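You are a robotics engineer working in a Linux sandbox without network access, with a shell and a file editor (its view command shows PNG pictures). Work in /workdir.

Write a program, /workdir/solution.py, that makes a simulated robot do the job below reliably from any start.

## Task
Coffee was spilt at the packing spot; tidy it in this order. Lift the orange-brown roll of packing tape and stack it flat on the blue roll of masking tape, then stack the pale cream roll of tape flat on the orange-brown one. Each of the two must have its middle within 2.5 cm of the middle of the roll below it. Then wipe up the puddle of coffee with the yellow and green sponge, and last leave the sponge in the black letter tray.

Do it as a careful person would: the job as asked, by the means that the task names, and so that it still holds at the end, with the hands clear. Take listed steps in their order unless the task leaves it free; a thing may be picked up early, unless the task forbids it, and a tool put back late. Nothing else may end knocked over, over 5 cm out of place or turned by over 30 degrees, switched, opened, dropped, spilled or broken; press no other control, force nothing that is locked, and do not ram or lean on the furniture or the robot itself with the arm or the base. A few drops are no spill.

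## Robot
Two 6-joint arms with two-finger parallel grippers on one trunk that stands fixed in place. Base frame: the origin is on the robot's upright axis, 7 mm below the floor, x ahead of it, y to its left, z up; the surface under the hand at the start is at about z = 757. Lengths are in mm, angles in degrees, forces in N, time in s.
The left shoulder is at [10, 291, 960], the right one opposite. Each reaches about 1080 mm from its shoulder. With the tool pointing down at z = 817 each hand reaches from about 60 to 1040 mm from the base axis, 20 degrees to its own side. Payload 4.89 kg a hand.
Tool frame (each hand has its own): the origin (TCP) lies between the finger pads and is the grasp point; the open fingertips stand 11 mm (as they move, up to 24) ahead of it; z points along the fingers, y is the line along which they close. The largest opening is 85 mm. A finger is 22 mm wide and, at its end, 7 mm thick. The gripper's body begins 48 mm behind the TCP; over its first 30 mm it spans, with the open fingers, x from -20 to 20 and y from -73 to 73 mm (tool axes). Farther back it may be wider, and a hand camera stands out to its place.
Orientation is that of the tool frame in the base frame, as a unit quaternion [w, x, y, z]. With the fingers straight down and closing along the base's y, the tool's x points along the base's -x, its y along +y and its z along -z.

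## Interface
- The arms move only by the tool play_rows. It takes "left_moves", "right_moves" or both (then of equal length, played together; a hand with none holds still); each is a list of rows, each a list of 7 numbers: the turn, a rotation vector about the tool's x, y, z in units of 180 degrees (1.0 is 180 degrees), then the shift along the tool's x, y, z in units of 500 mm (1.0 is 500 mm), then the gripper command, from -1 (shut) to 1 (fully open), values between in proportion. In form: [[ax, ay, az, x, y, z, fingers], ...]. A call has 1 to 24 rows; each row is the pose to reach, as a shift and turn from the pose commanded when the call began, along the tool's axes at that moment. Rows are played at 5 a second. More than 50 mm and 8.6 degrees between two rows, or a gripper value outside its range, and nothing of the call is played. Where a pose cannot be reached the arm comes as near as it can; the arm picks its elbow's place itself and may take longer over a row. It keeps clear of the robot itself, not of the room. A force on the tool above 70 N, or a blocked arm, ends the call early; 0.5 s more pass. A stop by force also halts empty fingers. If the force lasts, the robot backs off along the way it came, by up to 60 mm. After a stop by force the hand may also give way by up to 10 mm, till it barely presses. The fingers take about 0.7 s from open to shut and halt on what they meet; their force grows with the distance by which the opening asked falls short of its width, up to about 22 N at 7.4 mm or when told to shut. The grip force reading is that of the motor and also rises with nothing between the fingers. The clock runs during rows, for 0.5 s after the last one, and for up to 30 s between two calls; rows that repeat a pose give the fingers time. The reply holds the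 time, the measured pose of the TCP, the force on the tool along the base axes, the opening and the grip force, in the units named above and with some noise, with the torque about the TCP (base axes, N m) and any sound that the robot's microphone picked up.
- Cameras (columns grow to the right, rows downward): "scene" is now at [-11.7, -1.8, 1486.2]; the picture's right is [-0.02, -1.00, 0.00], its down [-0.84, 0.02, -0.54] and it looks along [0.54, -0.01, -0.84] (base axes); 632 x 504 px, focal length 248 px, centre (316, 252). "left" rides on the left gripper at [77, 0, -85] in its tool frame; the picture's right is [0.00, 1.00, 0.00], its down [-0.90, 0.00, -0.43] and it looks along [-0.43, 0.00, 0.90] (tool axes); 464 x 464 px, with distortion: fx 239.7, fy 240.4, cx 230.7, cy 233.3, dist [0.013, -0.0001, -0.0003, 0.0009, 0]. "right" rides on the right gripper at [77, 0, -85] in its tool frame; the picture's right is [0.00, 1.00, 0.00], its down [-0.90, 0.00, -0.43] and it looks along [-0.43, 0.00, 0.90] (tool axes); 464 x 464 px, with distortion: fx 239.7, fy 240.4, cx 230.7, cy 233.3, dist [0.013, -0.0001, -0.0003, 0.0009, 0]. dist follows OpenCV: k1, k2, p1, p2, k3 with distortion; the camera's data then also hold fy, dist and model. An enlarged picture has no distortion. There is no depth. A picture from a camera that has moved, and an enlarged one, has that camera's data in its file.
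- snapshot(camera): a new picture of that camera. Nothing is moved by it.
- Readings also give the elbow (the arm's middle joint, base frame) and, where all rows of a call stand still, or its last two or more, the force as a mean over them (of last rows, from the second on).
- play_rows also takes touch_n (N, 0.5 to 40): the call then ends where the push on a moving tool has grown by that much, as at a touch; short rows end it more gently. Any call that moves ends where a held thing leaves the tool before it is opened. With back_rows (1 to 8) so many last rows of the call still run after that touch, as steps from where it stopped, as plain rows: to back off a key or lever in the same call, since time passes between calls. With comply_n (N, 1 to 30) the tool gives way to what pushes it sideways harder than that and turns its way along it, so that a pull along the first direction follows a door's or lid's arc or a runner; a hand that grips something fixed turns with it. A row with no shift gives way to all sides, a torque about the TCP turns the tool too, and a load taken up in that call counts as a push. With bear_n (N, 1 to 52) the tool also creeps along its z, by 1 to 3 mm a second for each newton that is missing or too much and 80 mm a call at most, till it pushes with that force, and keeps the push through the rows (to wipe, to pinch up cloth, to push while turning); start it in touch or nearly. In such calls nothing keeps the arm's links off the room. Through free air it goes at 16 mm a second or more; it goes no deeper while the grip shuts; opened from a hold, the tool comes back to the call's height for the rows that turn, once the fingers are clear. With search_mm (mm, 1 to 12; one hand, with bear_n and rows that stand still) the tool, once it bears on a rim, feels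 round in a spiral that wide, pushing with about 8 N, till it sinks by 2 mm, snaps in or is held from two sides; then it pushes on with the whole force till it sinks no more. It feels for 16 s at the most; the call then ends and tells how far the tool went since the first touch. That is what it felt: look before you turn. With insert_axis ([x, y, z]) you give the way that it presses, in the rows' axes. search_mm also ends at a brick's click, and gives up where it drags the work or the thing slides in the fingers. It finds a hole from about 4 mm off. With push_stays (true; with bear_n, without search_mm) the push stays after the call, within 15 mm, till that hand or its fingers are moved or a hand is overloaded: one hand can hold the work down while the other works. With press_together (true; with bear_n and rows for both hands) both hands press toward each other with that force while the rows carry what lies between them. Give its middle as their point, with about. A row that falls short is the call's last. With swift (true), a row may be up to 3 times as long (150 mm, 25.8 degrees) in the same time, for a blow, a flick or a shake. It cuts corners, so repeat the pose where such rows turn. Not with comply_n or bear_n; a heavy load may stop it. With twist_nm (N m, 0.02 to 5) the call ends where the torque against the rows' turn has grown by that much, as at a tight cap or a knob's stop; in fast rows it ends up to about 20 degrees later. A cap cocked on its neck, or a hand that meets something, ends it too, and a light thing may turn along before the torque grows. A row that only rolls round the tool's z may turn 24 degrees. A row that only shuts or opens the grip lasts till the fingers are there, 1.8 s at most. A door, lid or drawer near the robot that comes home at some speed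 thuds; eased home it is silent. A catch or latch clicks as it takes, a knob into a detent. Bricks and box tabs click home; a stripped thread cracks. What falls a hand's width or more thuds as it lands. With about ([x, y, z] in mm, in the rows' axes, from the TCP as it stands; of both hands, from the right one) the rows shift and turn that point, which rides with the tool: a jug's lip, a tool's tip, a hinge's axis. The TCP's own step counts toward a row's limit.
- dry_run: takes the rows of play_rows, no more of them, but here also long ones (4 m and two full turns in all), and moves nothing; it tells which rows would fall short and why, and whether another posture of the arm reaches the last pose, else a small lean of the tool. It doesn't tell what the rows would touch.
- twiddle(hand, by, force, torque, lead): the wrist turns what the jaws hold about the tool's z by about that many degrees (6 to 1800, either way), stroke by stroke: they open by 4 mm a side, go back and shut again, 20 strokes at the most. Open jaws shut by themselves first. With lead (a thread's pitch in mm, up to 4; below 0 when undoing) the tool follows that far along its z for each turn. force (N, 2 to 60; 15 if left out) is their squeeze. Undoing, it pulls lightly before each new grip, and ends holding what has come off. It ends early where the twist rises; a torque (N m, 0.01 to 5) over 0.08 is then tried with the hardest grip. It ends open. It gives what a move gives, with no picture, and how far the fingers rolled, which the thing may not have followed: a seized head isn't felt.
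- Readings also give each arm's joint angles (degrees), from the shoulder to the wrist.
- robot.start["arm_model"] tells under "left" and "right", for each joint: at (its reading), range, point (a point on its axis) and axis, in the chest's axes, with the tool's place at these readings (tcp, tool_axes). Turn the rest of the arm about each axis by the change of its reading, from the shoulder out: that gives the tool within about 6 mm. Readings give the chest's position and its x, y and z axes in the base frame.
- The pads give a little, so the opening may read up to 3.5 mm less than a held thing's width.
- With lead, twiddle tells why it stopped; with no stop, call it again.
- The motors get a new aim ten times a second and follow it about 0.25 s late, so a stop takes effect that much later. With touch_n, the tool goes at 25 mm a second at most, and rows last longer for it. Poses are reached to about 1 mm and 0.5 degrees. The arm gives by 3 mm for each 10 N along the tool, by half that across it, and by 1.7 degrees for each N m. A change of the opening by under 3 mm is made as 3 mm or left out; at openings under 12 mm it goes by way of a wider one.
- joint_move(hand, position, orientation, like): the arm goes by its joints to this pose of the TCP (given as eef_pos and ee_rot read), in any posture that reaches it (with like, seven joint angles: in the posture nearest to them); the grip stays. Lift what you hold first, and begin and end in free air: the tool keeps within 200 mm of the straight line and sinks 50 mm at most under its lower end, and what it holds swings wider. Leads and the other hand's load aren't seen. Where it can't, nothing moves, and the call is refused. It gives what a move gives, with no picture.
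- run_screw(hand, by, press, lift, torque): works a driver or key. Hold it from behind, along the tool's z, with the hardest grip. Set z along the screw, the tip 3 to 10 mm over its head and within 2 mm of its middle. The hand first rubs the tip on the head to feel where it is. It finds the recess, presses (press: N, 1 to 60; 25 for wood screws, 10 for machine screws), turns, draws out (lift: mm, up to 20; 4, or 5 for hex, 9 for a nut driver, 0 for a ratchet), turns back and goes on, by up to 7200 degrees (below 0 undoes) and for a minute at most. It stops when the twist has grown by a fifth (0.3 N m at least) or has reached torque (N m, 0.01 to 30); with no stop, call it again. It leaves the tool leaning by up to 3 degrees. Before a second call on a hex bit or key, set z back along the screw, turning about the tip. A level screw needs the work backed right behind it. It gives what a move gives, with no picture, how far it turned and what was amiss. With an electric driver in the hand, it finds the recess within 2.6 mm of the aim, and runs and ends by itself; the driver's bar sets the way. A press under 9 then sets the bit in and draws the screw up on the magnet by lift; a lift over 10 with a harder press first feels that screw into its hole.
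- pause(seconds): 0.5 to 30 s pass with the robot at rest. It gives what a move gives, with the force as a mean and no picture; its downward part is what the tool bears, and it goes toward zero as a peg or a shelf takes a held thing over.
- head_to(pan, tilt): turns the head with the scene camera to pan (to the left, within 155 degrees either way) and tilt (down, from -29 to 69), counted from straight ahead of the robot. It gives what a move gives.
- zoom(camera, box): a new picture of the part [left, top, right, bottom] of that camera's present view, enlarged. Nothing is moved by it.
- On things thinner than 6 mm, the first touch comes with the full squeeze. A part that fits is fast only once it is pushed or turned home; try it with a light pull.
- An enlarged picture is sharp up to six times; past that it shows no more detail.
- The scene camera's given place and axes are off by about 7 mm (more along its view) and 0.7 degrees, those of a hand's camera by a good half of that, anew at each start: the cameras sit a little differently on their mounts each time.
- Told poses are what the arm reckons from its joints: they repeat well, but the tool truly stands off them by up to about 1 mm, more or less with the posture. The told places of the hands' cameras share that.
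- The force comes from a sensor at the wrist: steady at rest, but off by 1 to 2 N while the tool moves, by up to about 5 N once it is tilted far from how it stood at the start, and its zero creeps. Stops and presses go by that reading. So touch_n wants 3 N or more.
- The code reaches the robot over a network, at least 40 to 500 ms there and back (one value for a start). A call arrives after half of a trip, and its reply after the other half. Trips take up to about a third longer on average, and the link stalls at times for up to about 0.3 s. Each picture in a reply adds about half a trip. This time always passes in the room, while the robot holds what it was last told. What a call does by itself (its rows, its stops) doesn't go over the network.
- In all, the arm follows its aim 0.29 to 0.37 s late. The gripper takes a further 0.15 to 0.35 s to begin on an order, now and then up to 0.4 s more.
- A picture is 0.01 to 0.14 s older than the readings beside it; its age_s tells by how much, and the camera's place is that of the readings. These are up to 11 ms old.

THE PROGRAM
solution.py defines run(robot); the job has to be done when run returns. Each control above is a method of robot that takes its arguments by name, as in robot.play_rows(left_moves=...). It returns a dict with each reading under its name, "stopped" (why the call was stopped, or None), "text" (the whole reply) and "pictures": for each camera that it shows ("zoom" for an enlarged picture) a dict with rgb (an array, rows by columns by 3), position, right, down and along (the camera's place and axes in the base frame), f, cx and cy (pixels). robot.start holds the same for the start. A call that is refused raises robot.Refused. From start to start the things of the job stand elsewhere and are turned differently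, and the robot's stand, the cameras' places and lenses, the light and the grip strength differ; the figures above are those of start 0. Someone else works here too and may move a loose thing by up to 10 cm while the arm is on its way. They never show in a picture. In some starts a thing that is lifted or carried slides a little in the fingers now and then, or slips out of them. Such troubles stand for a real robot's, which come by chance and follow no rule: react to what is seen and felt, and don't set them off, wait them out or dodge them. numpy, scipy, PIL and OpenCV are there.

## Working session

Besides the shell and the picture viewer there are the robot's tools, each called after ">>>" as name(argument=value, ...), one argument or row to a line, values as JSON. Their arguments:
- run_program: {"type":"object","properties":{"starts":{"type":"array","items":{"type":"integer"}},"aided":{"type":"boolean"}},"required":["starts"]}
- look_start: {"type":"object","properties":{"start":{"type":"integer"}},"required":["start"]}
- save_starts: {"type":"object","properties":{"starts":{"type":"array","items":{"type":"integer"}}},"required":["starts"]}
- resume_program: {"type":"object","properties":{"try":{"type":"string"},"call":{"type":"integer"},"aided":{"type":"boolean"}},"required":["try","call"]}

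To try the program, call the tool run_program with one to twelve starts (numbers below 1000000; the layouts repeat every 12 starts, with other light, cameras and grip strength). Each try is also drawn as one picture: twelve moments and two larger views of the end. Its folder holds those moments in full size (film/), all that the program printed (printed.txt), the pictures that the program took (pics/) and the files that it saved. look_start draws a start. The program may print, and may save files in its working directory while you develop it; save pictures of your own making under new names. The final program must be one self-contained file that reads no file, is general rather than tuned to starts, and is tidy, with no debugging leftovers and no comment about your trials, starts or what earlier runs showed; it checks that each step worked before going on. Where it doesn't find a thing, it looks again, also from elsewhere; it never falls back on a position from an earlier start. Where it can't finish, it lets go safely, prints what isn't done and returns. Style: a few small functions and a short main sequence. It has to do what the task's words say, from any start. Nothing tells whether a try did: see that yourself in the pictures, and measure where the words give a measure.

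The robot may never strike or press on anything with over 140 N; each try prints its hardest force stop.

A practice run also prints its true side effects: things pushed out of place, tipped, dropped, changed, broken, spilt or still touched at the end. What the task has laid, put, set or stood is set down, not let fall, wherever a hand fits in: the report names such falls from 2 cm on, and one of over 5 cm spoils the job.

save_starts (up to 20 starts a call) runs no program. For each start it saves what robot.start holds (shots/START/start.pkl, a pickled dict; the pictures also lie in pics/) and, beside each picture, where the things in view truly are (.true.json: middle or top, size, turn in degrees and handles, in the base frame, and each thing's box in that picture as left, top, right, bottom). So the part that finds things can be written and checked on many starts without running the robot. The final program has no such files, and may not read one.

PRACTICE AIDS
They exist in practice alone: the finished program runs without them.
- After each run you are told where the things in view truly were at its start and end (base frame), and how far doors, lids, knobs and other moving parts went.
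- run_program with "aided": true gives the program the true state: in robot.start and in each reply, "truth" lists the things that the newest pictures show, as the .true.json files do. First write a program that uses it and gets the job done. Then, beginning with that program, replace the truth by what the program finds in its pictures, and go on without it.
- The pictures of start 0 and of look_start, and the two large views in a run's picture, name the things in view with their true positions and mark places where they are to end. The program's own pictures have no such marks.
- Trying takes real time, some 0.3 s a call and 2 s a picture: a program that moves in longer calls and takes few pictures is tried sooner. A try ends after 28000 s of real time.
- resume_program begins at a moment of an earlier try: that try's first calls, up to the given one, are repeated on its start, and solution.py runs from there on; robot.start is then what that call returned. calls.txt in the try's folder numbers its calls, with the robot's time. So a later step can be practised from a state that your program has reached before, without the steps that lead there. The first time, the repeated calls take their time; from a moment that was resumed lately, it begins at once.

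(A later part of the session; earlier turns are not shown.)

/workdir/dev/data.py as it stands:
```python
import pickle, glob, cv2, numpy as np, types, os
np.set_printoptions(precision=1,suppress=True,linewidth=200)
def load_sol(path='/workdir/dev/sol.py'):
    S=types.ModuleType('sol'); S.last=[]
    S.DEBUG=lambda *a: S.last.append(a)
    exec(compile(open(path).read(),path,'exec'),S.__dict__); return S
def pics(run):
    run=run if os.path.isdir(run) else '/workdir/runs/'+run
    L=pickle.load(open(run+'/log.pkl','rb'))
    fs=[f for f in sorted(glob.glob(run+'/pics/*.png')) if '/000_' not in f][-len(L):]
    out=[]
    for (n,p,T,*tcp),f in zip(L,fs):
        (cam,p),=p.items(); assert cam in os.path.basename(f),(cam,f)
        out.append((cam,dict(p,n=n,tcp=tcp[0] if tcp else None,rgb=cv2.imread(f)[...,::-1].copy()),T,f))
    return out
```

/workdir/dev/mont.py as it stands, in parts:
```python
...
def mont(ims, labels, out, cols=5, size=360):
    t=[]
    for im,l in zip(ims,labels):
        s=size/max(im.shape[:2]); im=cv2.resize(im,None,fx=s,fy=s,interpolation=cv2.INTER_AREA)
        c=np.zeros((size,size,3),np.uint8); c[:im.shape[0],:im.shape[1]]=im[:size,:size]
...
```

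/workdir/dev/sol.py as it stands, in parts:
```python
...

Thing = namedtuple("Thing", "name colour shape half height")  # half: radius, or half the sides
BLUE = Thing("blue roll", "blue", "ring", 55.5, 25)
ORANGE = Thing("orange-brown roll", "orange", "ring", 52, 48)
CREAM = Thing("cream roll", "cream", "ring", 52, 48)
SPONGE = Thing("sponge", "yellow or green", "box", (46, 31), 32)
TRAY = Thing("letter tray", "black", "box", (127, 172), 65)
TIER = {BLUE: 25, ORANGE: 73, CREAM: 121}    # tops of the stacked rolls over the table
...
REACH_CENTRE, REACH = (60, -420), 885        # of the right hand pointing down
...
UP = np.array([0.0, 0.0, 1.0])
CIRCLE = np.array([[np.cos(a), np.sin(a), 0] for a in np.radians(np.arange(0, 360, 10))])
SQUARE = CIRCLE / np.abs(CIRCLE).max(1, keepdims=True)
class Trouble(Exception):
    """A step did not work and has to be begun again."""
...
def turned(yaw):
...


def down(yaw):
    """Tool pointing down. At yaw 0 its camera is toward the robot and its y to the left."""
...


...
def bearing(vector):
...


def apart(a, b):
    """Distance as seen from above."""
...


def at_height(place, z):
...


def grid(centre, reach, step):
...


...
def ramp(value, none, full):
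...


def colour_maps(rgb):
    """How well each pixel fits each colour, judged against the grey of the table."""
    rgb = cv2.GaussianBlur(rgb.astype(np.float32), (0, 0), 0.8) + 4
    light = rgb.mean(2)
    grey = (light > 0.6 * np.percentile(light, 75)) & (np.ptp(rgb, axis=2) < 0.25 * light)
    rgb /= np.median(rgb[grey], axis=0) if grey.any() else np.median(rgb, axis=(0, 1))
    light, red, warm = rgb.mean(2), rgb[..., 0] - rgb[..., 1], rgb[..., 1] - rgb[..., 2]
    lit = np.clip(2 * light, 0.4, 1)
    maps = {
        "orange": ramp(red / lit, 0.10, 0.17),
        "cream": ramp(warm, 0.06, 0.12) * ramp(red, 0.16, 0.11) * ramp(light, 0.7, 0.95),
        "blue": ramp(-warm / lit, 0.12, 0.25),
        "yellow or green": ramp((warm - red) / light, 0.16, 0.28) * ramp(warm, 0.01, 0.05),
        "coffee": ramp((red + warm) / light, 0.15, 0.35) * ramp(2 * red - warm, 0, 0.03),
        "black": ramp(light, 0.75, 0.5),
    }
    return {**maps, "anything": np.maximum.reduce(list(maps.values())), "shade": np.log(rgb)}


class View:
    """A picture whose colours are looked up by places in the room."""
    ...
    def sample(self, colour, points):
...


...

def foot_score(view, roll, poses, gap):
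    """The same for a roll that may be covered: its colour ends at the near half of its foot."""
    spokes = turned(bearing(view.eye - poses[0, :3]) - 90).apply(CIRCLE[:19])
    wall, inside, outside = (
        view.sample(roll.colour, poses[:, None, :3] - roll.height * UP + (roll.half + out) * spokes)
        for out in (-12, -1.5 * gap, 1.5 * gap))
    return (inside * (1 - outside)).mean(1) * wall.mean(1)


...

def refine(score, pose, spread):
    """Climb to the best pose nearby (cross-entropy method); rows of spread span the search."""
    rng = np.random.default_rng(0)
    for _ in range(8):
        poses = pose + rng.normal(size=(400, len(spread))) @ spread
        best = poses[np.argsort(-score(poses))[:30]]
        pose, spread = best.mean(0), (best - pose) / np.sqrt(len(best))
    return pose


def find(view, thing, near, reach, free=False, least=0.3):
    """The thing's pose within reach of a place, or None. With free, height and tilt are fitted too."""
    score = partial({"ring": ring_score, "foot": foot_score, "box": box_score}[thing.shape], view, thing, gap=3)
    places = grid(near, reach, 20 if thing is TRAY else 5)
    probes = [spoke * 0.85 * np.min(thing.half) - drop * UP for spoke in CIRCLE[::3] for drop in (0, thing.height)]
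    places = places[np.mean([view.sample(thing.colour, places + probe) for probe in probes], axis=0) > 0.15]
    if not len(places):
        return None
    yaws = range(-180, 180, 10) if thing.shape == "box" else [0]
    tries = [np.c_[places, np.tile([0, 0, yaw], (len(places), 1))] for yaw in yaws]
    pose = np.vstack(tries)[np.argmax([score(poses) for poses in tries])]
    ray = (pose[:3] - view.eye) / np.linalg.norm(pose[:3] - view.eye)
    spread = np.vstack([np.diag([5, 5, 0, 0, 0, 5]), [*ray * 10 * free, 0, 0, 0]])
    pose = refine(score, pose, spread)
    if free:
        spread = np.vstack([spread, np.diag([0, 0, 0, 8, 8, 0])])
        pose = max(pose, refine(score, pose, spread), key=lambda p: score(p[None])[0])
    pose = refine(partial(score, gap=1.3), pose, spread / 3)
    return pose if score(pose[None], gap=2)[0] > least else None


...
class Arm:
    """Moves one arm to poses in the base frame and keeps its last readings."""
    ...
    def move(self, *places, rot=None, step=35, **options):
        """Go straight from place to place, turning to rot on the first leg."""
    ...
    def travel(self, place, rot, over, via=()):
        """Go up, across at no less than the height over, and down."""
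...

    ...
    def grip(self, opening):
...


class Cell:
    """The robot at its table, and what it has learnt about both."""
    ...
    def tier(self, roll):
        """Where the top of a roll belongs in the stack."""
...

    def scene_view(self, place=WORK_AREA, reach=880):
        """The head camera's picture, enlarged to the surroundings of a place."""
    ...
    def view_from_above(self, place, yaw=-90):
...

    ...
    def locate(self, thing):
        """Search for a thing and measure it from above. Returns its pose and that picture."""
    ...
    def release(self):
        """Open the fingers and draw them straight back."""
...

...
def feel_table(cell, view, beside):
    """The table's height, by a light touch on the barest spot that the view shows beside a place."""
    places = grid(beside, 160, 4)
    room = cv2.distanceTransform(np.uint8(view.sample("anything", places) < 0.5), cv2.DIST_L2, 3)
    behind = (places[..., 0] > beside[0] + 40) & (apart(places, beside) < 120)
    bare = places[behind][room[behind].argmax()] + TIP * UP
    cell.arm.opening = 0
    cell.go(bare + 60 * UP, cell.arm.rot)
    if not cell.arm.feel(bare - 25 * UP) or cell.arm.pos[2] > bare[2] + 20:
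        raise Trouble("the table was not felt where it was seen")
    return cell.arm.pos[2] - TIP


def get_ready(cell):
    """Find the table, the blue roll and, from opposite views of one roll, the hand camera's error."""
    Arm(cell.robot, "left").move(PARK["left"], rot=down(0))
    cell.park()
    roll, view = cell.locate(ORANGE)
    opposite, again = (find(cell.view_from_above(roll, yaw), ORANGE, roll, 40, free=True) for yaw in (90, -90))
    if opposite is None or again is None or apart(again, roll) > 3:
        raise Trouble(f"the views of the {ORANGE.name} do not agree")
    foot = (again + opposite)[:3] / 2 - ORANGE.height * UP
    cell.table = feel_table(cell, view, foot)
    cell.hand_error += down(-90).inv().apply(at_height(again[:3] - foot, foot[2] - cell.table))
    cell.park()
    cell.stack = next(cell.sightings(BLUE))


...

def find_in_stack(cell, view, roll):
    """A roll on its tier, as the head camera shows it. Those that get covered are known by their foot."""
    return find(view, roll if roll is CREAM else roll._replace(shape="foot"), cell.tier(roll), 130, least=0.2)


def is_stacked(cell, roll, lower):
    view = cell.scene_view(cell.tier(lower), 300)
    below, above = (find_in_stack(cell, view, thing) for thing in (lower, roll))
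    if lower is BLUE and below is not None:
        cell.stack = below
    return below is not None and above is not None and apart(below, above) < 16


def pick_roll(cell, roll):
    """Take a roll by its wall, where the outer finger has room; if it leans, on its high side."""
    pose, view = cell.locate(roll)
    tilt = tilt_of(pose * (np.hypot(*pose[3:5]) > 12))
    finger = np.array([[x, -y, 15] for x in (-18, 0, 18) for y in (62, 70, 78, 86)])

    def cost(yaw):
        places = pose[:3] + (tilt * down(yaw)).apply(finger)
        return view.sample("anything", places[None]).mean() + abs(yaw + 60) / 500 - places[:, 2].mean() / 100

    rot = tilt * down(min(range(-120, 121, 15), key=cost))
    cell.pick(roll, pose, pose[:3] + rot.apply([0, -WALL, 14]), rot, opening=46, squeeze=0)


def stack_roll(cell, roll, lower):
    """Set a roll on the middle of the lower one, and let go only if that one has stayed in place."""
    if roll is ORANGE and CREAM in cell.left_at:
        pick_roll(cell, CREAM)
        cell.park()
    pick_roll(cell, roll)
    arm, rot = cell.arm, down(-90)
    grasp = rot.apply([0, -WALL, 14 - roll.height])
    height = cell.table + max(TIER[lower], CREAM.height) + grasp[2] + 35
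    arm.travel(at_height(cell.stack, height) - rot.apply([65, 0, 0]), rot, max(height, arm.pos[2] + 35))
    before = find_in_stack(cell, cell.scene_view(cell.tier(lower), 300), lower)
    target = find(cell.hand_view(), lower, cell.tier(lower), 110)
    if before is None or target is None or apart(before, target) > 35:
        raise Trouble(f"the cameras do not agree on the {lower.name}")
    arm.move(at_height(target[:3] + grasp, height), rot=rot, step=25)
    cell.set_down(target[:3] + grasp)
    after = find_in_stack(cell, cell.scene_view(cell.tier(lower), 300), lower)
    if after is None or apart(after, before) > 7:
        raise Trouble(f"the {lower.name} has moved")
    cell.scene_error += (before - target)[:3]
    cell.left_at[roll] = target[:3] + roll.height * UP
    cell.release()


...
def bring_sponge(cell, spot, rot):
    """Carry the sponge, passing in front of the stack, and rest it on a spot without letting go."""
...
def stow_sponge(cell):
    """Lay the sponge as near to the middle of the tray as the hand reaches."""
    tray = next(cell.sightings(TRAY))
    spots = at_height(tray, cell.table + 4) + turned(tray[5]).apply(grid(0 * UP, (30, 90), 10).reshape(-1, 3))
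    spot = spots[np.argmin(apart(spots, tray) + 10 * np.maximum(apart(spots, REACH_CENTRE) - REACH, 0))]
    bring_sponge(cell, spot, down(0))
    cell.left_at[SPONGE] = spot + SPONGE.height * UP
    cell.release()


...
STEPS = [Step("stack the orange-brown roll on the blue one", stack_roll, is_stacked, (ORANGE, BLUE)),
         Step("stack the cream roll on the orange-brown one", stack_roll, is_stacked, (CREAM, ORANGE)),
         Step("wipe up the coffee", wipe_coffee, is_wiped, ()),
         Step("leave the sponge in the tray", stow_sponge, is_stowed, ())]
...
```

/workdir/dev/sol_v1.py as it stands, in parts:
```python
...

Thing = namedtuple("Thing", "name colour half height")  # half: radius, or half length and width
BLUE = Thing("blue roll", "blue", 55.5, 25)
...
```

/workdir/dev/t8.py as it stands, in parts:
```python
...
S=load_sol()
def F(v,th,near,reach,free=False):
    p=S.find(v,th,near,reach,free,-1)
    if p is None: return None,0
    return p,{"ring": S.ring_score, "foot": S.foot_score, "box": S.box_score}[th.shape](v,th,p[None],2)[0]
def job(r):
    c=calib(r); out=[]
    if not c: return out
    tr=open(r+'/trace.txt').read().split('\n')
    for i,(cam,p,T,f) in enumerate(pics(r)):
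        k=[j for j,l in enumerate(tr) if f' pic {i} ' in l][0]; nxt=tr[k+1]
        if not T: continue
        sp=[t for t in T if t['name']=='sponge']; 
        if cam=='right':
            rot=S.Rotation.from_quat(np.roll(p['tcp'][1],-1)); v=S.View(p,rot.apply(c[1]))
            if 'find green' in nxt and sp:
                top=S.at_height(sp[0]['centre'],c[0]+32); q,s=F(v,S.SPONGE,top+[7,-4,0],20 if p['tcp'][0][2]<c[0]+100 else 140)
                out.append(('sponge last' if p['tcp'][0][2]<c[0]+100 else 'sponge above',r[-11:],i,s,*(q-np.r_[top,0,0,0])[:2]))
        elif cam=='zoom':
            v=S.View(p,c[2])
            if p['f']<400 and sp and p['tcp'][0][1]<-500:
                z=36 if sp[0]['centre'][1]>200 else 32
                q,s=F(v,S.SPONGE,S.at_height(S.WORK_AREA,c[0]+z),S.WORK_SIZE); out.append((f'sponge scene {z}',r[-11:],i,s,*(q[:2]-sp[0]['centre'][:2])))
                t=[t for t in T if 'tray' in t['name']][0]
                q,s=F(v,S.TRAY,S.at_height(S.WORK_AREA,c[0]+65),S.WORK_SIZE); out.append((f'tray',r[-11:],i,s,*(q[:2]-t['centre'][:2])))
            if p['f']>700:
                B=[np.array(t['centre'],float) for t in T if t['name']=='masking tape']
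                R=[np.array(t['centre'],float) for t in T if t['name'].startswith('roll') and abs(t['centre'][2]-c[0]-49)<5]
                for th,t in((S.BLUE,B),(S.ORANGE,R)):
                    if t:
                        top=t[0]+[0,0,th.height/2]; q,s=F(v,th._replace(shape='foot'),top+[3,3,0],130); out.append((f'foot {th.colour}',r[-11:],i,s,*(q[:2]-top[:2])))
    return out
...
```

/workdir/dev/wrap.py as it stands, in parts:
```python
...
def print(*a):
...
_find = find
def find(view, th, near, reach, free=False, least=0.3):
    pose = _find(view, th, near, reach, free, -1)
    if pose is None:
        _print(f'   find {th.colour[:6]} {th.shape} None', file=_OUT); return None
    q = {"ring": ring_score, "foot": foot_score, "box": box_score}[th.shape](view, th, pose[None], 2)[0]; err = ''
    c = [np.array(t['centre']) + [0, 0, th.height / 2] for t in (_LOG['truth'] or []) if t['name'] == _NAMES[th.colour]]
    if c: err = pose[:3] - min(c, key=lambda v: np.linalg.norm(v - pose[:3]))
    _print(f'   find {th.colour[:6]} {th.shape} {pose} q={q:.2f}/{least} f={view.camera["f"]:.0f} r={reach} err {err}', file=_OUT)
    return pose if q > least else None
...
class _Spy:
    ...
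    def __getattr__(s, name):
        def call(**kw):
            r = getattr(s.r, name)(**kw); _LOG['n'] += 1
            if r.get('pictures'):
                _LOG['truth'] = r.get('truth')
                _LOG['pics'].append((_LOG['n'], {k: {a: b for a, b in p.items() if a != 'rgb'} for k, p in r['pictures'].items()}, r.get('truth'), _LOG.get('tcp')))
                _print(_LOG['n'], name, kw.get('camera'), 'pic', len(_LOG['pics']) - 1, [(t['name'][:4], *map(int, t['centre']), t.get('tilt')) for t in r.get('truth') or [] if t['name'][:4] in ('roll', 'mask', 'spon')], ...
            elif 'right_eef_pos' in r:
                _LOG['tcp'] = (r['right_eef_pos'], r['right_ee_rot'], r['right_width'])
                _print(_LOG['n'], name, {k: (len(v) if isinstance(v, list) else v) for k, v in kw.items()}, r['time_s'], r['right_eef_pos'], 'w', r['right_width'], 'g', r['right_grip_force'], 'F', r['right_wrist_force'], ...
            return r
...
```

>>> run_program(
  starts=[3],
  aided=true,
)

```text
start 3: the program ran to its end; ended at 25 s after 11 calls; force stops 0; side effects: sponge was laid on the spill, not wiped over it; picture: runs/009_start3/film.png
truly, at the start (base frame, mm): roll of packing tape middle [495.0, -90.0, 775.0], turned 47.0 degrees; masking tape middle [703.0, 77.0, 763.0], turned -176.0 degrees; roll of packing tape middle [519.0, 55.0, 775.0], turned 175.0 degrees; sponge middle [538.0, -258.0, 767.0]; docket tray middle [541.0, 402.0, 783.0], turned -176.0 degrees; rubber stamp middle [807.0, -394.0, 789.0], turned -89.0 degrees; docket middle [597.0, -396.0, 751.0], turned -85.0 degrees; ink pad middle [838.0, -524.0, 759.0], turned -89.0 degrees; docket middle [599.0, -556.0, 751.0], turned -92.0 degrees; 13 by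 6 by 4 cm bundled parcel middle [744.0, 414.0, 773.0], turned -61.0 degrees; 10 by 8 by 4 cm soft parcel middle [820.0, 263.0, 769.0], turned -54.0 degrees; 9 by 9 by 4 cm bundled parcel middle [869.0, 181.0, 776.0], turned -12.0 degrees; 13 by 8 by 2 cm boxed parcel middle [943.0, -56.0, 760.0], turned -105.0 degrees; 11 by 7 by 5 cm bundled parcel middle [806.0, 481.0, 779.0], turned -142.0 degrees; 9 by 7 by 4 cm soft parcel middle [901.0, 327.0, 784.0], turned -22.0 degrees; tape dispenser middle [841.0, -694.0, 787.0], turned 1.0 degrees
truly, at the end (base frame, mm): roll of packing tape middle [495.0, -90.0, 775.0], turned 47.0 degrees; masking tape middle [703.0, 77.0, 763.0], turned -176.0 degrees; roll of packing tape middle [519.0, 55.0, 775.0], turned 175.0 degrees; sponge middle [538.0, -258.0, 767.0]; docket tray middle [541.0, 402.0, 783.0], turned -176.0 degrees; 13 by 6 by 4 cm bundled parcel middle [744.0, 414.0, 773.0], turned -61.0 degrees; 10 by 3 by 7 cm boxed parcel middle [783.0, 543.0, 783.0], turned -159.0 degrees; 11 by 7 by 5 cm bundled parcel middle [806.0, 481.0, 779.0], turned -142.0 degrees; 11 by 7 by 3 cm soft parcel middle [850.0, 442.0, 764.0], turned -132.0 degrees; 10 by 8 by 4 cm soft parcel middle [820.0, 263.0, 769.0], turned -54.0 degrees; 9 by 7 by 4 cm soft parcel middle [901.0, 327.0, 784.0], turned -22.0 degrees; 8 by 6 by 2 cm boxed parcel middle [908.0, 623.0, 762.0], turned -55.0 degrees; 14 by 6 by 1 cm boxed parcel middle [950.0, 391.0, 756.0], turned -129.0 degrees; 9 by 9 by 4 cm bundled parcel middle [869.0, 181.0, 776.0], turned -12.0 degrees; 15 by 10 by 3 cm soft parcel middle [919.0, 254.0, 766.0], turned -79.0 degrees
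(900, -200, 900) 868 [ 899.8 -199.9  900. ] [89.8  0.2 -0.1] [90.  0. -0.] 
(940, -200, 900) 907 [ 940.  -200.   900.2] [90.2 -0.3  0. ] [90.  0. -0.] 
(960, -200, 900) 926 [ 940.6 -200.   899.7] [90.2 -0.4  0.1] [90.  0. -0.] 
(990, -200, 900) 956 [ 942.  -200.6  899.4] [90.2 -0.5  0.2] [90.  0. -0.] 
(600, -200, 950) 583 [ 599.8 -199.8  950.1] [-0.  -0.1 -0.3] [ 0.  0. -0.] 
[530. 300. 890.] 860 [529.8 300.6 892.7] [ 0.1  0.2 -0. ] [ 0.  0. -0.] 
[530. 340. 890.] 894 [530.1 339.8 890.3] [ 0.  -1.3  1.8] [ 0.  -1.1  1.8] 
[530. 370. 890.] 919 [530.  370.1 890.2] [ 0.3 -4.5  7.9] [ 0.3 -4.4  7.4] 
[530. 400. 890.] 945 [530.5 399.9 889.6] [ 0.8 -7.3 12.9] [ 0.9 -7.4 13.1] 
[530. 440. 890.] 980 [529.8 440.3 890.4] [  2.1 -11.2  20.9] [  2.1 -11.1  21.1]
```

```bash
cd /workdir && python - <<'E'
s=open('dev/sol.py').read()
def rep(a,b,n=1):
    global s
    assert s.count(a)>=1,a
    s=s.replace(a,b)
rep('"name colour shape half height"','"name colour half height"'); rep(', "ring", 5',', 5'); rep(', "box", (',', (')
i,j=s.index('def foot_score'),s.index('def refine(')
s=s[:i]+'''def outline_score(view, thing, poses, gap):
    """For each pose, how much of the thing's outline shows: near edges of its foot, far ones of its top."""
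    is_box, axes = thing not in TIER, turned(poses[:, 5]).inv().as_matrix()
    spokes = (SQUARE * [*thing.half, 0] if is_box else CIRCLE * thing.half) @ axes
    outward = (np.trunc(SQUARE) if is_box else CIRCLE) @ axes * gap * np.max(thing.half) / 36
    top, foot = (poses[:, None, :3] + spokes - drop * UP for drop in (0, thing.height))
    near, open_side = ((view.eye - top) * outward).sum(2) > 0, (SQUARE[:, 1] == -1) & (thing is TRAY)
    edge = np.where((near | open_side)[..., None], foot, top)
    inside, outside = (view.sample(thing.colour, points) for points in (edge - outward, edge + outward))
    filled = view.sample(thing.colour, foot - 0.3 * spokes).mean(1) if is_box else 1
    return (inside * (1 - outside)).mean(1) * filled ** 2


'''+s[j:]
rep('''def find(view, thing, near, reach, free=False, least=0.3):
    """The thing's pose within reach of a place, or None. With free, height and tilt are fitted too."""
    score = partial({"ring": ring_score, "foot": foot_score, "box": box_score}[thing.shape], view, thing, gap=3)
''','''def find(view, thing, near, reach, free=False, covered=False, least=0.3):
    """The thing's pose within reach of a place, or None. With free, height and tilt are fitted too."""
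    score = partial(ring_score if thing in TIER and not covered else outline_score, view, thing, gap=3)
''')
rep('range(-180, 180, 10) if thing.shape == "box" else [0]','[0] if thing in TIER else range(-180, 180, 10)')
rep('"anything": np.maximum.reduce(list(maps.values()))','"bare": 1 - np.maximum.reduce(list(maps.values()))')
rep('view.sample("anything", places) < 0.5','view.sample("bare", places) > 0.5')
rep('''    places = grid(beside, 160, 4)''','''    places = grid(beside, 240, 4)''')
rep('''(places[..., 0] > beside[0] + 40) & (apart(places, beside) < 120)''','''(places[..., 0] > beside[0]) & (apart(places, beside) < 160)''')
rep('''view.sample("anything", places[None]).mean() + abs(yaw + 60) / 500 - places''','''abs(yaw + 60) / 500 - view.sample("bare", places[None]).mean() - places''')
rep('''    roll, view = cell.locate(ORANGE)
    opposite, again = (find(cell.view_from_above(roll, yaw), ORANGE, roll, 40, free=True) for yaw in (90, -90))
''','''    roll, _ = cell.locate(ORANGE)
    views = [cell.view_from_above(roll, yaw) for yaw in (90, -90)]
    opposite, again = (find(view, ORANGE, roll, 40, free=True) for view in views)
''')
rep('feel_table(cell, view, foot)\n','feel_table(cell, views[1], foot)\n')
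i,j=s.index('def find_in_stack'),s.index('def pick_roll')
s=s[:i]+'''def find_in_stack(cell, view, roll):
    """A roll on its tier, as the head camera shows it. Of the lower two only a little may show."""
    return find(view, roll, cell.tier(roll), 130 if roll is BLUE else 30,
                covered=roll is not CREAM, least=0.3 if roll is CREAM else 0.1)


def is_stacked(cell, roll, lower):
    view = cell.scene_view(cell.tier(lower), 300)
    below = find_in_stack(cell, view, lower)
    if below is None:
        return False
    if lower is BLUE:
        cell.stack = below
    above = find_in_stack(cell, view, roll)
    return above is not None and apart(below, above) < 16


'''+s[j:]
rep('apart(after, before) > 7','apart(after, before) > 10')
rep('''    spots = at_height(tray, cell.table + 4) + turned(tray[5]).apply(grid(0 * UP, (30, 90), 10).reshape(-1, 3))
    spot = spots[np.argmin(apart(spots, tray) + 10 * np.maximum(apart(spots, REACH_CENTRE) - REACH, 0))]
    bring_sponge(cell, spot, down(0))
    cell.left_at[SPONGE] = spot + SPONGE.height * UP
''','''    spots = at_height(tray, cell.table + 4) + turned(tray[5]).apply(grid(0 * UP, (30, 80), 10).reshape(-1, 3))
    too_far = np.maximum(apart(spots, REACH_CENTRE) - REACH, 0)
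    best = np.argmin(apart(spots, tray) + 10 * too_far)
    lean = turned(bearing(spots[best, :2] - REACH_CENTRE)).apply([0, -too_far[best] / 4, 0])
    bring_sponge(cell, spots[best], Rotation.from_rotvec(lean, degrees=True) * down(0))
    cell.left_at[SPONGE] = spots[best] + SPONGE.height * UP
''')
rep('as the hand reaches."""','as the hand reaches, leaning it out if need be."""')
open('dev/sol.py','w').write(s)
s=open('dev/wrap.py').read()
rep("free=False, least=0.3):\n    pose = _find(view, th, near, reach, free, -1)","free=False, covered=False, least=0.3):\n    pose = _find(view, th, near, reach, free, covered, -1); shape = 'ring' if th in TIER and not covered else 'outl'")
rep("{th.shape}","{shape}"); rep('{"ring": ring_score, "foot": foot_score, "box": box_score}[th.shape]','{"ring": ring_score, "outl": outline_score}[shape]')
open('dev/wrap.py','w').write(s)
s=open('dev/t8.py').read()
rep('''def F(v,th,near,reach,free=False):
    p=S.find(v,th,near,reach,free,-1)''','''def F(v,th,near,reach,free=False):
    p=S.find(v,th,near,reach,free,True,-1)''')
rep('{"ring": S.ring_score, "foot": S.foot_score, "box": S.box_score}[th.shape]','S.outline_score')
rep("th._replace(shape='foot'),top+[3,3,0],130","th,top+[3,3,0],130 if th is S.BLUE else 30")
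rep("if not c: return out","if not c: c=(759,np.zeros(3),np.array([3,-8,0.])) if '31' in r else None\n    if not c: return out")
rep("00[67]_","00[78]_"); rep("'find green' in nxt","('find green' in nxt or 'find yellow' in nxt)"); rep("if p['f']>700:","if p['f']>700 and ('007' in r or 'foot' in nxt):")
open('dev/t8.py','w').write(s)
E
time python dev/t8.py
cat > /tmp/v.py <<'E'
import sys; sys.path.insert(0,'/workdir/dev')
from data import *; from mont import mont
ims=[];lab=[]
for r in sorted(glob.glob('/workdir/runs/008_*')):
    P=pics(r); z=[x for x in P if x[0]=='zoom' and 8<x[1]['tcp'][2]<20]; w=[x for x in P if x[0]=='zoom' and x[1]['tcp'][0][2]<900 and x[1]['tcp'][2]>30]
    ims.append(z[-1][1]['rgb'][...,::-1].copy()); lab.append(r[-11:])
    ims.append(w[2][1]['rgb'][...,::-1].copy() if len(w)>2 else ims[-1]); lab.append('')
mont(ims,lab,'/workdir/pics/m.png',6,270)
E
python /tmp/v.py
```

```text
foot blue 240 q min/med 0.25 0.5 mean [-0.7 -0.1] max [5.1 3.2] [('008_start31', 73, 0.25), ('008_start31', 100, 0.25), ('008_start31', 18, 0.25)]
foot orange 184 q min/med 0.42 0.47 mean [0.5 0. ] max [7.6 3.4] [('007_start21', 32, 0.42), ('007_start19', 32, 0.42), ('007_start14', 32, 0.42)]
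sponge above 25 q min/med 0.55 0.81 mean [-0.6  0.2] max [3.4 2.6] [('/007_start8', 29, 0.55), ('008_start15', 25, 0.64), ('008_start30', 25, 0.64)]
sponge last 25 q min/med 0.68 0.95 mean [-0.3  1. ] max [2.6 3.8] [('/007_start8', 30, 0.68), ('008_start30', 26, 0.7), ('008_start24', 30, 0.74)]
sponge scene 32 132 q min/med 0.64 0.84 mean [ 1.  -0.8] max [6.3 9.1] [('008_start22', 5, 0.64), ('008_start25', 9, 0.64), ('008_start25', 11, 0.65)]
sponge scene 36 23 q min/med 0.55 0.74 mean [1.5 4.1] max [13.5 18.6] [('007_start17', 37, 0.55), ('007_start16', 42, 0.57), ('/007_start8', 36, 0.59)]
tray 155 q min/med 0.5 0.71 mean [-1.2  5. ] max [14.6 17.1] [('/007_start8', 2, 0.5), ('/007_start8', 7, 0.5), ('007_start20', 1, 0.5)]
real	1m24.310s
user	2m25.762s
sys	0m1.438s
```

View /workdir/pics/m.png

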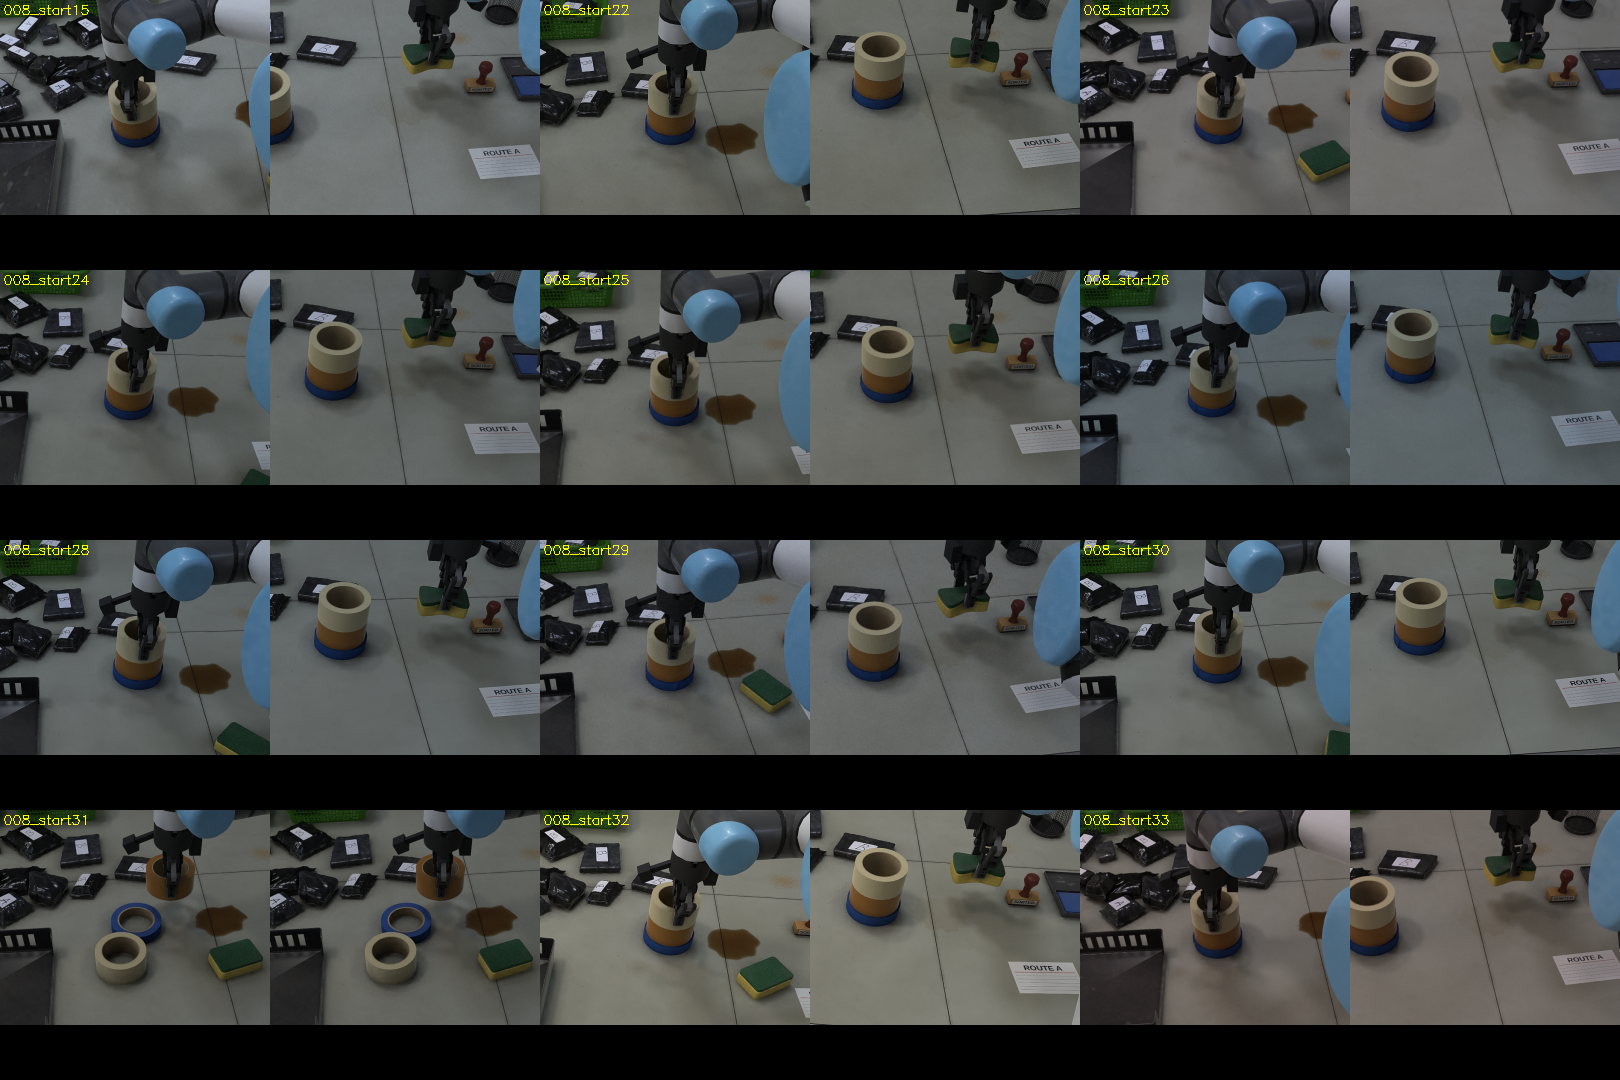

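```bash
cd /workdir && python - <<'E'
s=open('dev/sol.py').read()
def rep(a,b,n=1):
    global s
    assert s.count(a)>=1,a
    s=s.replace(a,b)
rep('ramp(-warm / lit, 0.12, 0.25),','ramp(-warm / lit, 0.12, 0.25) * ramp((red - warm) / light, 0, 0.1),')
rep('(46, 31)','(47, 32)'); rep('/ 36','/ 33')
open('dev/sol.py','w').write(s)
E
cat > /tmp/v.py <<'E'
import sys; sys.path.insert(0,'/workdir/dev')
from data import *; from mont import mont
S=load_sol(); ims=[];lab=[]
for r in sorted(glob.glob('/workdir/runs/008_*')):
    P=pics(r); z=[x for x in P if x[0]=='zoom' and 8<x[1]['tcp'][2]<20]; h=[x for x in P if x[0]=='right' and 8<x[1]['tcp'][2]<20]
    for x in (z[0],h[0]):
        v=S.View(x[1]); im=x[1]['rgb'][...,::-1].astype(float); m=v.maps['blue'][...,None]
        ims.append(np.uint8(im*(1-m)+m*[255,0,255])); lab.append(r[-11:])
mont(ims,lab,'/workdir/pics/m.png',6,250)
E
python /tmp/v.py
```

```text
(no output)
```

View /workdir/pics/m.png

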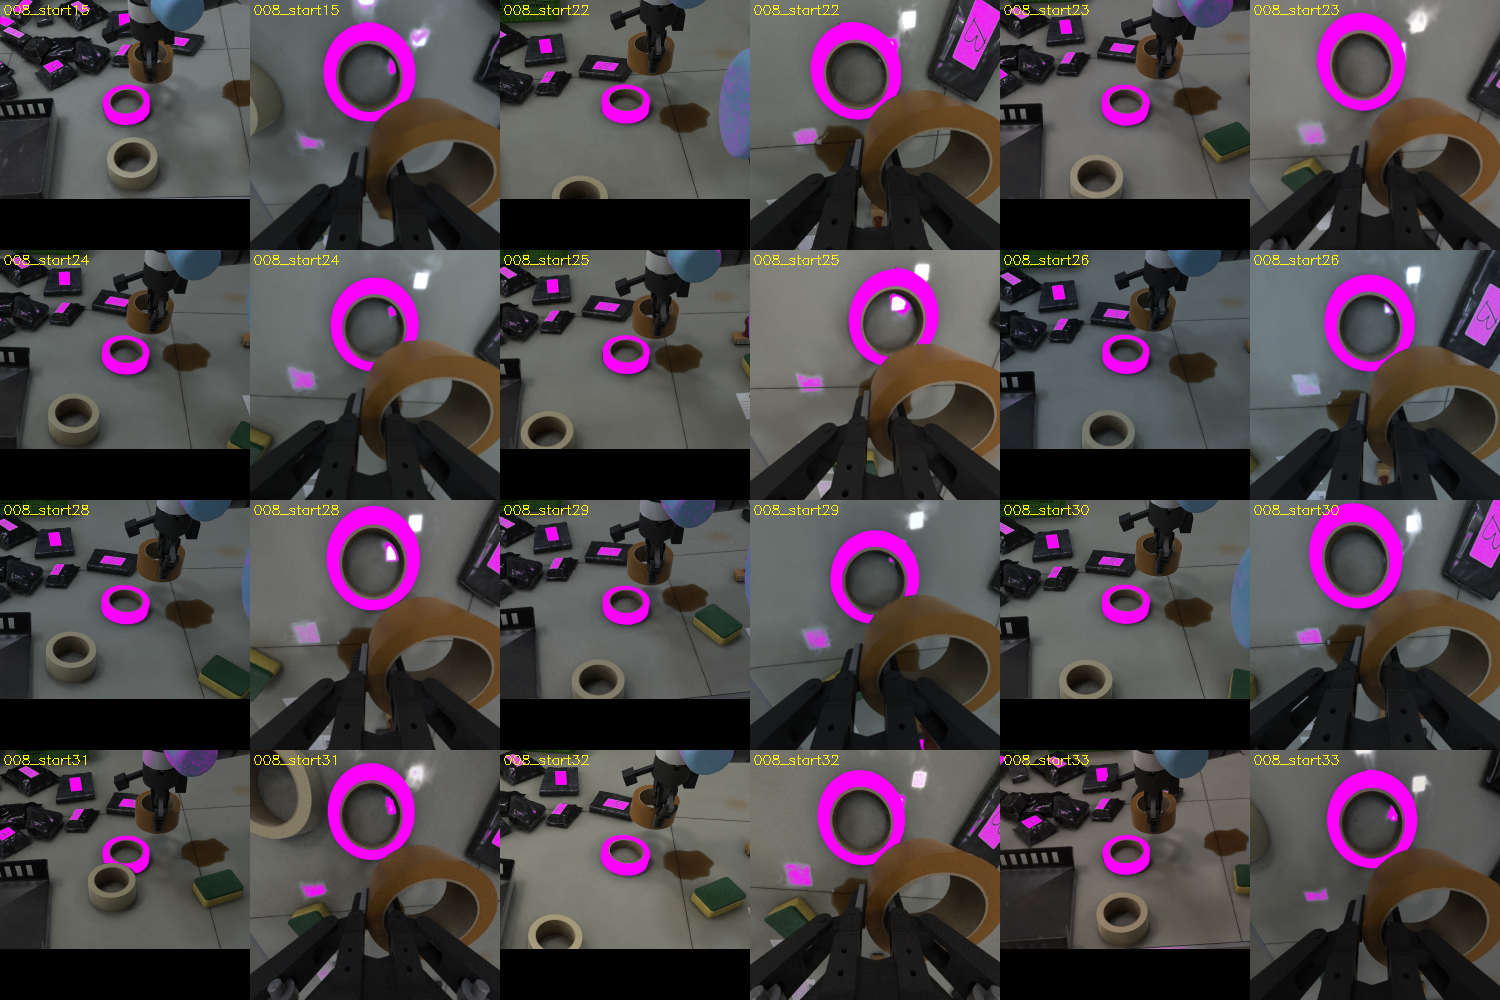

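```bash
cd /workdir && grep -n '"blue":' dev/sol.py && cat > /tmp/v.py <<'E'
import sys; sys.path.insert(0,'/workdir/dev')
from data import *; from mont import mont
S=load_sol(); np.set_printoptions(precision=2)
for r in sorted(glob.glob('/workdir/runs/008_*')):
    P=pics(r); z=[x for x in P if x[0]=='zoom' and 8<x[1]['tcp'][2]<20]; h=[x for x in P if x[0]=='right' and 8<x[1]['tcp'][2]<20]
    s=r[-7:]
    for x in (z[1],h[0]):
        v=S.View(x[1]); c=np.exp(v.maps['shade']); l=c.mean(2); red=(c[...,0]-c[...,1])/l; cool=(c[...,2]-c[...,1])/l
        n,lab,st,cen=cv2.connectedComponentsWithStats(cv2.erode(np.uint8(cool*l/np.clip(2*l,.4,1)>0.18),np.ones((3,3))))
        for k in np.argsort(-st[1:,4])[:3 if x[0]=='zoom' else 2]+1:
            m=lab==k; s+=f' | {cen[k].astype(int)} c{np.percentile(cool[m],[5,50,95])} r{np.median(red[m]):.2f}'
    print(s)
E
python /tmp/v.py
```

```text
95:        "blue": ramp(-warm / lit, 0.12, 0.25) * ramp((red - warm) / light, 0, 0.1),
start15 | [603 235] c[0.24 0.26 0.27] r-0.29 | [361 111] c[0.23 0.27 0.33] r-0.28 | [322 297] c[0.64 0.74 0.83] r-0.34 | [218 119] c[0.52 0.62 0.75] r-0.21 | [262 124] c[0.13 0.14 0.16] r-0.03
start22 | [587 265] c[0.28 0.3  0.32] r-0.30 | [404  84] c[0.27 0.3  0.33] r-0.30 | [313 291] c[0.73 0.81 0.86] r-0.36 | [194 117] c[0.52 0.63 0.74] r-0.22 | [421  60] c[0.12 0.13 0.13] r0.00
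start23 | [421 131] c[0.26 0.3  0.33] r-0.30 | [313 297] c[0.7  0.81 0.89] r-0.35 | [165  67] c[0.15 0.16 0.17] r-0.01 | [205 105] c[0.51 0.62 0.72] r-0.20 | [116 255] c[0.13 0.13 0.13] r-0.04
start24 | [603 153] c[0.25 0.27 0.28] r-0.29 | [410 106] c[0.24 0.27 0.34] r-0.29 | [312 295] c[0.7  0.78 0.86] r-0.37 | [224 116] c[0.51 0.6  0.79] r-0.20 | [102 242] c[0.13 0.13 0.14] r-0.03
start25 | [594 224] c[0.26 0.28 0.29] r-0.30 | [401 109] c[0.25 0.28 0.34] r-0.29 | [320 294] c[0.7  0.77 0.84] r-0.36 | [263 103] c[0.52 0.6  0.71] r-0.19 | [114 246] c[0.13 0.14 0.15] r-0.04
start26 | [610 179] c[0.25 0.27 0.28] r-0.29 | [406 106] c[0.24 0.27 0.32] r-0.29 | [315 294] c[0.71 0.78 0.85] r-0.37 | [217 120] c[0.55 0.64 0.72] r-0.23 | [423 150] c[0.11 0.12 0.12] r-0.00
start28 | [594 222] c[0.28 0.3  0.31] r-0.30 | [416 102] c[0.26 0.28 0.33] r-0.29 | [312 293] c[0.74 0.81 0.87] r-0.37 | [228  98] c[0.53 0.62 0.78] r-0.21 | [456 112] c[0.12 0.13 0.13] r-0.00
start29 | [602 217] c[0.28 0.3  0.32] r-0.30 | [405 113] c[0.26 0.3  0.33] r-0.30 | [316 295] c[0.71 0.81 0.92] r-0.36 | [225 121] c[0.55 0.62 0.73] r-0.22 | [123 259] c[0.13 0.14 0.14] r-0.04
start30 | [589 270] c[0.27 0.29 0.3 ] r-0.30 | [401  95] c[0.26 0.28 0.33] r-0.29 | [315 292] c[0.73 0.79 0.84] r-0.36 | [195  93] c[0.54 0.62 0.72] r-0.22 | [440  73] c[0.12 0.12 0.13] r-0.00
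start31 | [480  26] c[0.3  0.32 0.34] r-0.30 | [325 262] c[0.63 0.74 0.82] r-0.28 | [190  86] c[0.15 0.16 0.18] r-0.02 | [224 104] c[0.54 0.63 0.73] r-0.21 | [118 260] c[0.14 0.15 0.16] r-0.04
start32 | [435 114] c[0.26 0.29 0.34] r-0.29 | [617 128] c[0.27 0.28 0.29] r-0.28 | [308 296] c[0.69 0.77 0.81] r-0.34 | [204 113] c[0.52 0.62 0.78] r-0.21 | [446 156] c[0.12 0.13 0.14] r-0.00
start33 | [598 297] c[0.25 0.26 0.28] r-0.29 | [361 101] c[0.24 0.27 0.33] r-0.28 | [321 296] c[0.64 0.75 0.81] r-0.34 | [224 114] c[0.55 0.62 0.74] r-0.21 | [122 270] c[0.13 0.13 0.14] r-0.04
```

```bash
cd /workdir && sed -i 's|ramp((red - warm) / light, 0, 0.1),|ramp((red - warm) / light, 0.12, 0.22),|' dev/sol.py && python - <<'E'
import pickle
pos={n:[round(v) for v in pickle.load(open(f'/workdir/shots/{n}/start.pkl','rb'))['right_eef_pos']] for n in range(24)}
print([pos[n]==pos[n+12] for n in range(12)], pos[0],pos[12])
open('/workdir/dev/faults.py','w').write('''

# ======== development: injected faults ========
_POS = %r
_run2 = run
def run(robot):
    layout = int(np.argmin([np.linalg.norm(np.subtract(p, robot.start['right_eef_pos'])) for p in _POS]))
    kind, *args = _FAULTS.get(layout, ('none',)); print(f'fault {kind} {[getattr(a, "name", a) for a in args]}')
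    state = {'n': 0}; init, travel, release = Cell.__init__, Arm.travel, Cell.release
    def _init(self, r): state['cell'] = self; init(self, r)
    Cell.__init__ = _init
    def _travel(self, place, rot, over, via=()):
        if state['cell'].held is args[0]:
            state['n'] += 1
            if state['n'] == args[1]:
                a, b = (np.array(via[0]), np.array(via[1])) if via else (self.pos[:2], place[:2])
                travel(self, at_height(a + (b - a) * args[2], over), rot, over, via[:1])
                was = self.opening; self.grip(self.width + 20); self.grip(was)
                if args[3]: raise Trouble('(injected drop)')
        travel(self, place, rot, over, via)
    def _release(self):
        if self.held is args[0] and not state['n']:
            state['n'] = 1; p = self.arm.pos; d = np.array([*args[1], 0.])
            self.arm.move(p + 6 * UP, p + 6 * UP + d, p + d + UP, step=10)
        release(self)
    if kind == 'drop': Arm.travel = _travel
    if kind in ('shift', 'hidden'): Cell.release = _release
    if kind == 'hidden':
        def holds(cell, *a):
            if ORANGE in cell.left_at and CREAM not in cell.homes: return True
            return is_stacked(cell, *a)
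        STEPS[0] = STEPS[0]._replace(holds=holds)
    if kind == 'reach': globals()['REACH'] = args[0]
    _run2(robot)
''' % [pos[n] for n in range(12)])
E
cat dev/sol.py dev/wrap.py dev/faults.py > solution.py && cat >> solution.py <<'E'
_FAULTS = {0: ('drop', ORANGE, 1, 0.5, True), 1: ('drop', CREAM, 1, 0.3, False), 2: ('drop', SPONGE, 1, 0.7, False), 3: ('drop', SPONGE, 2, 0.5, True),
           4: ('shift', ORANGE, (-28, 0)), 5: ('shift', ORANGE, (-65, 0)), 6: ('shift', ORANGE, (0, 65)), 8: ('hidden', ORANGE, (-15, -15)),
           9: ('shift', CREAM, (10, 25)), 10: ('reach', 820), 11: ('shift', ORANGE, (40, -50))}
E
```

```text
[False, False, False, False, False, False, False, False, False, False, False, False] [531, -415, 1036] [604, -324, 1044]
```

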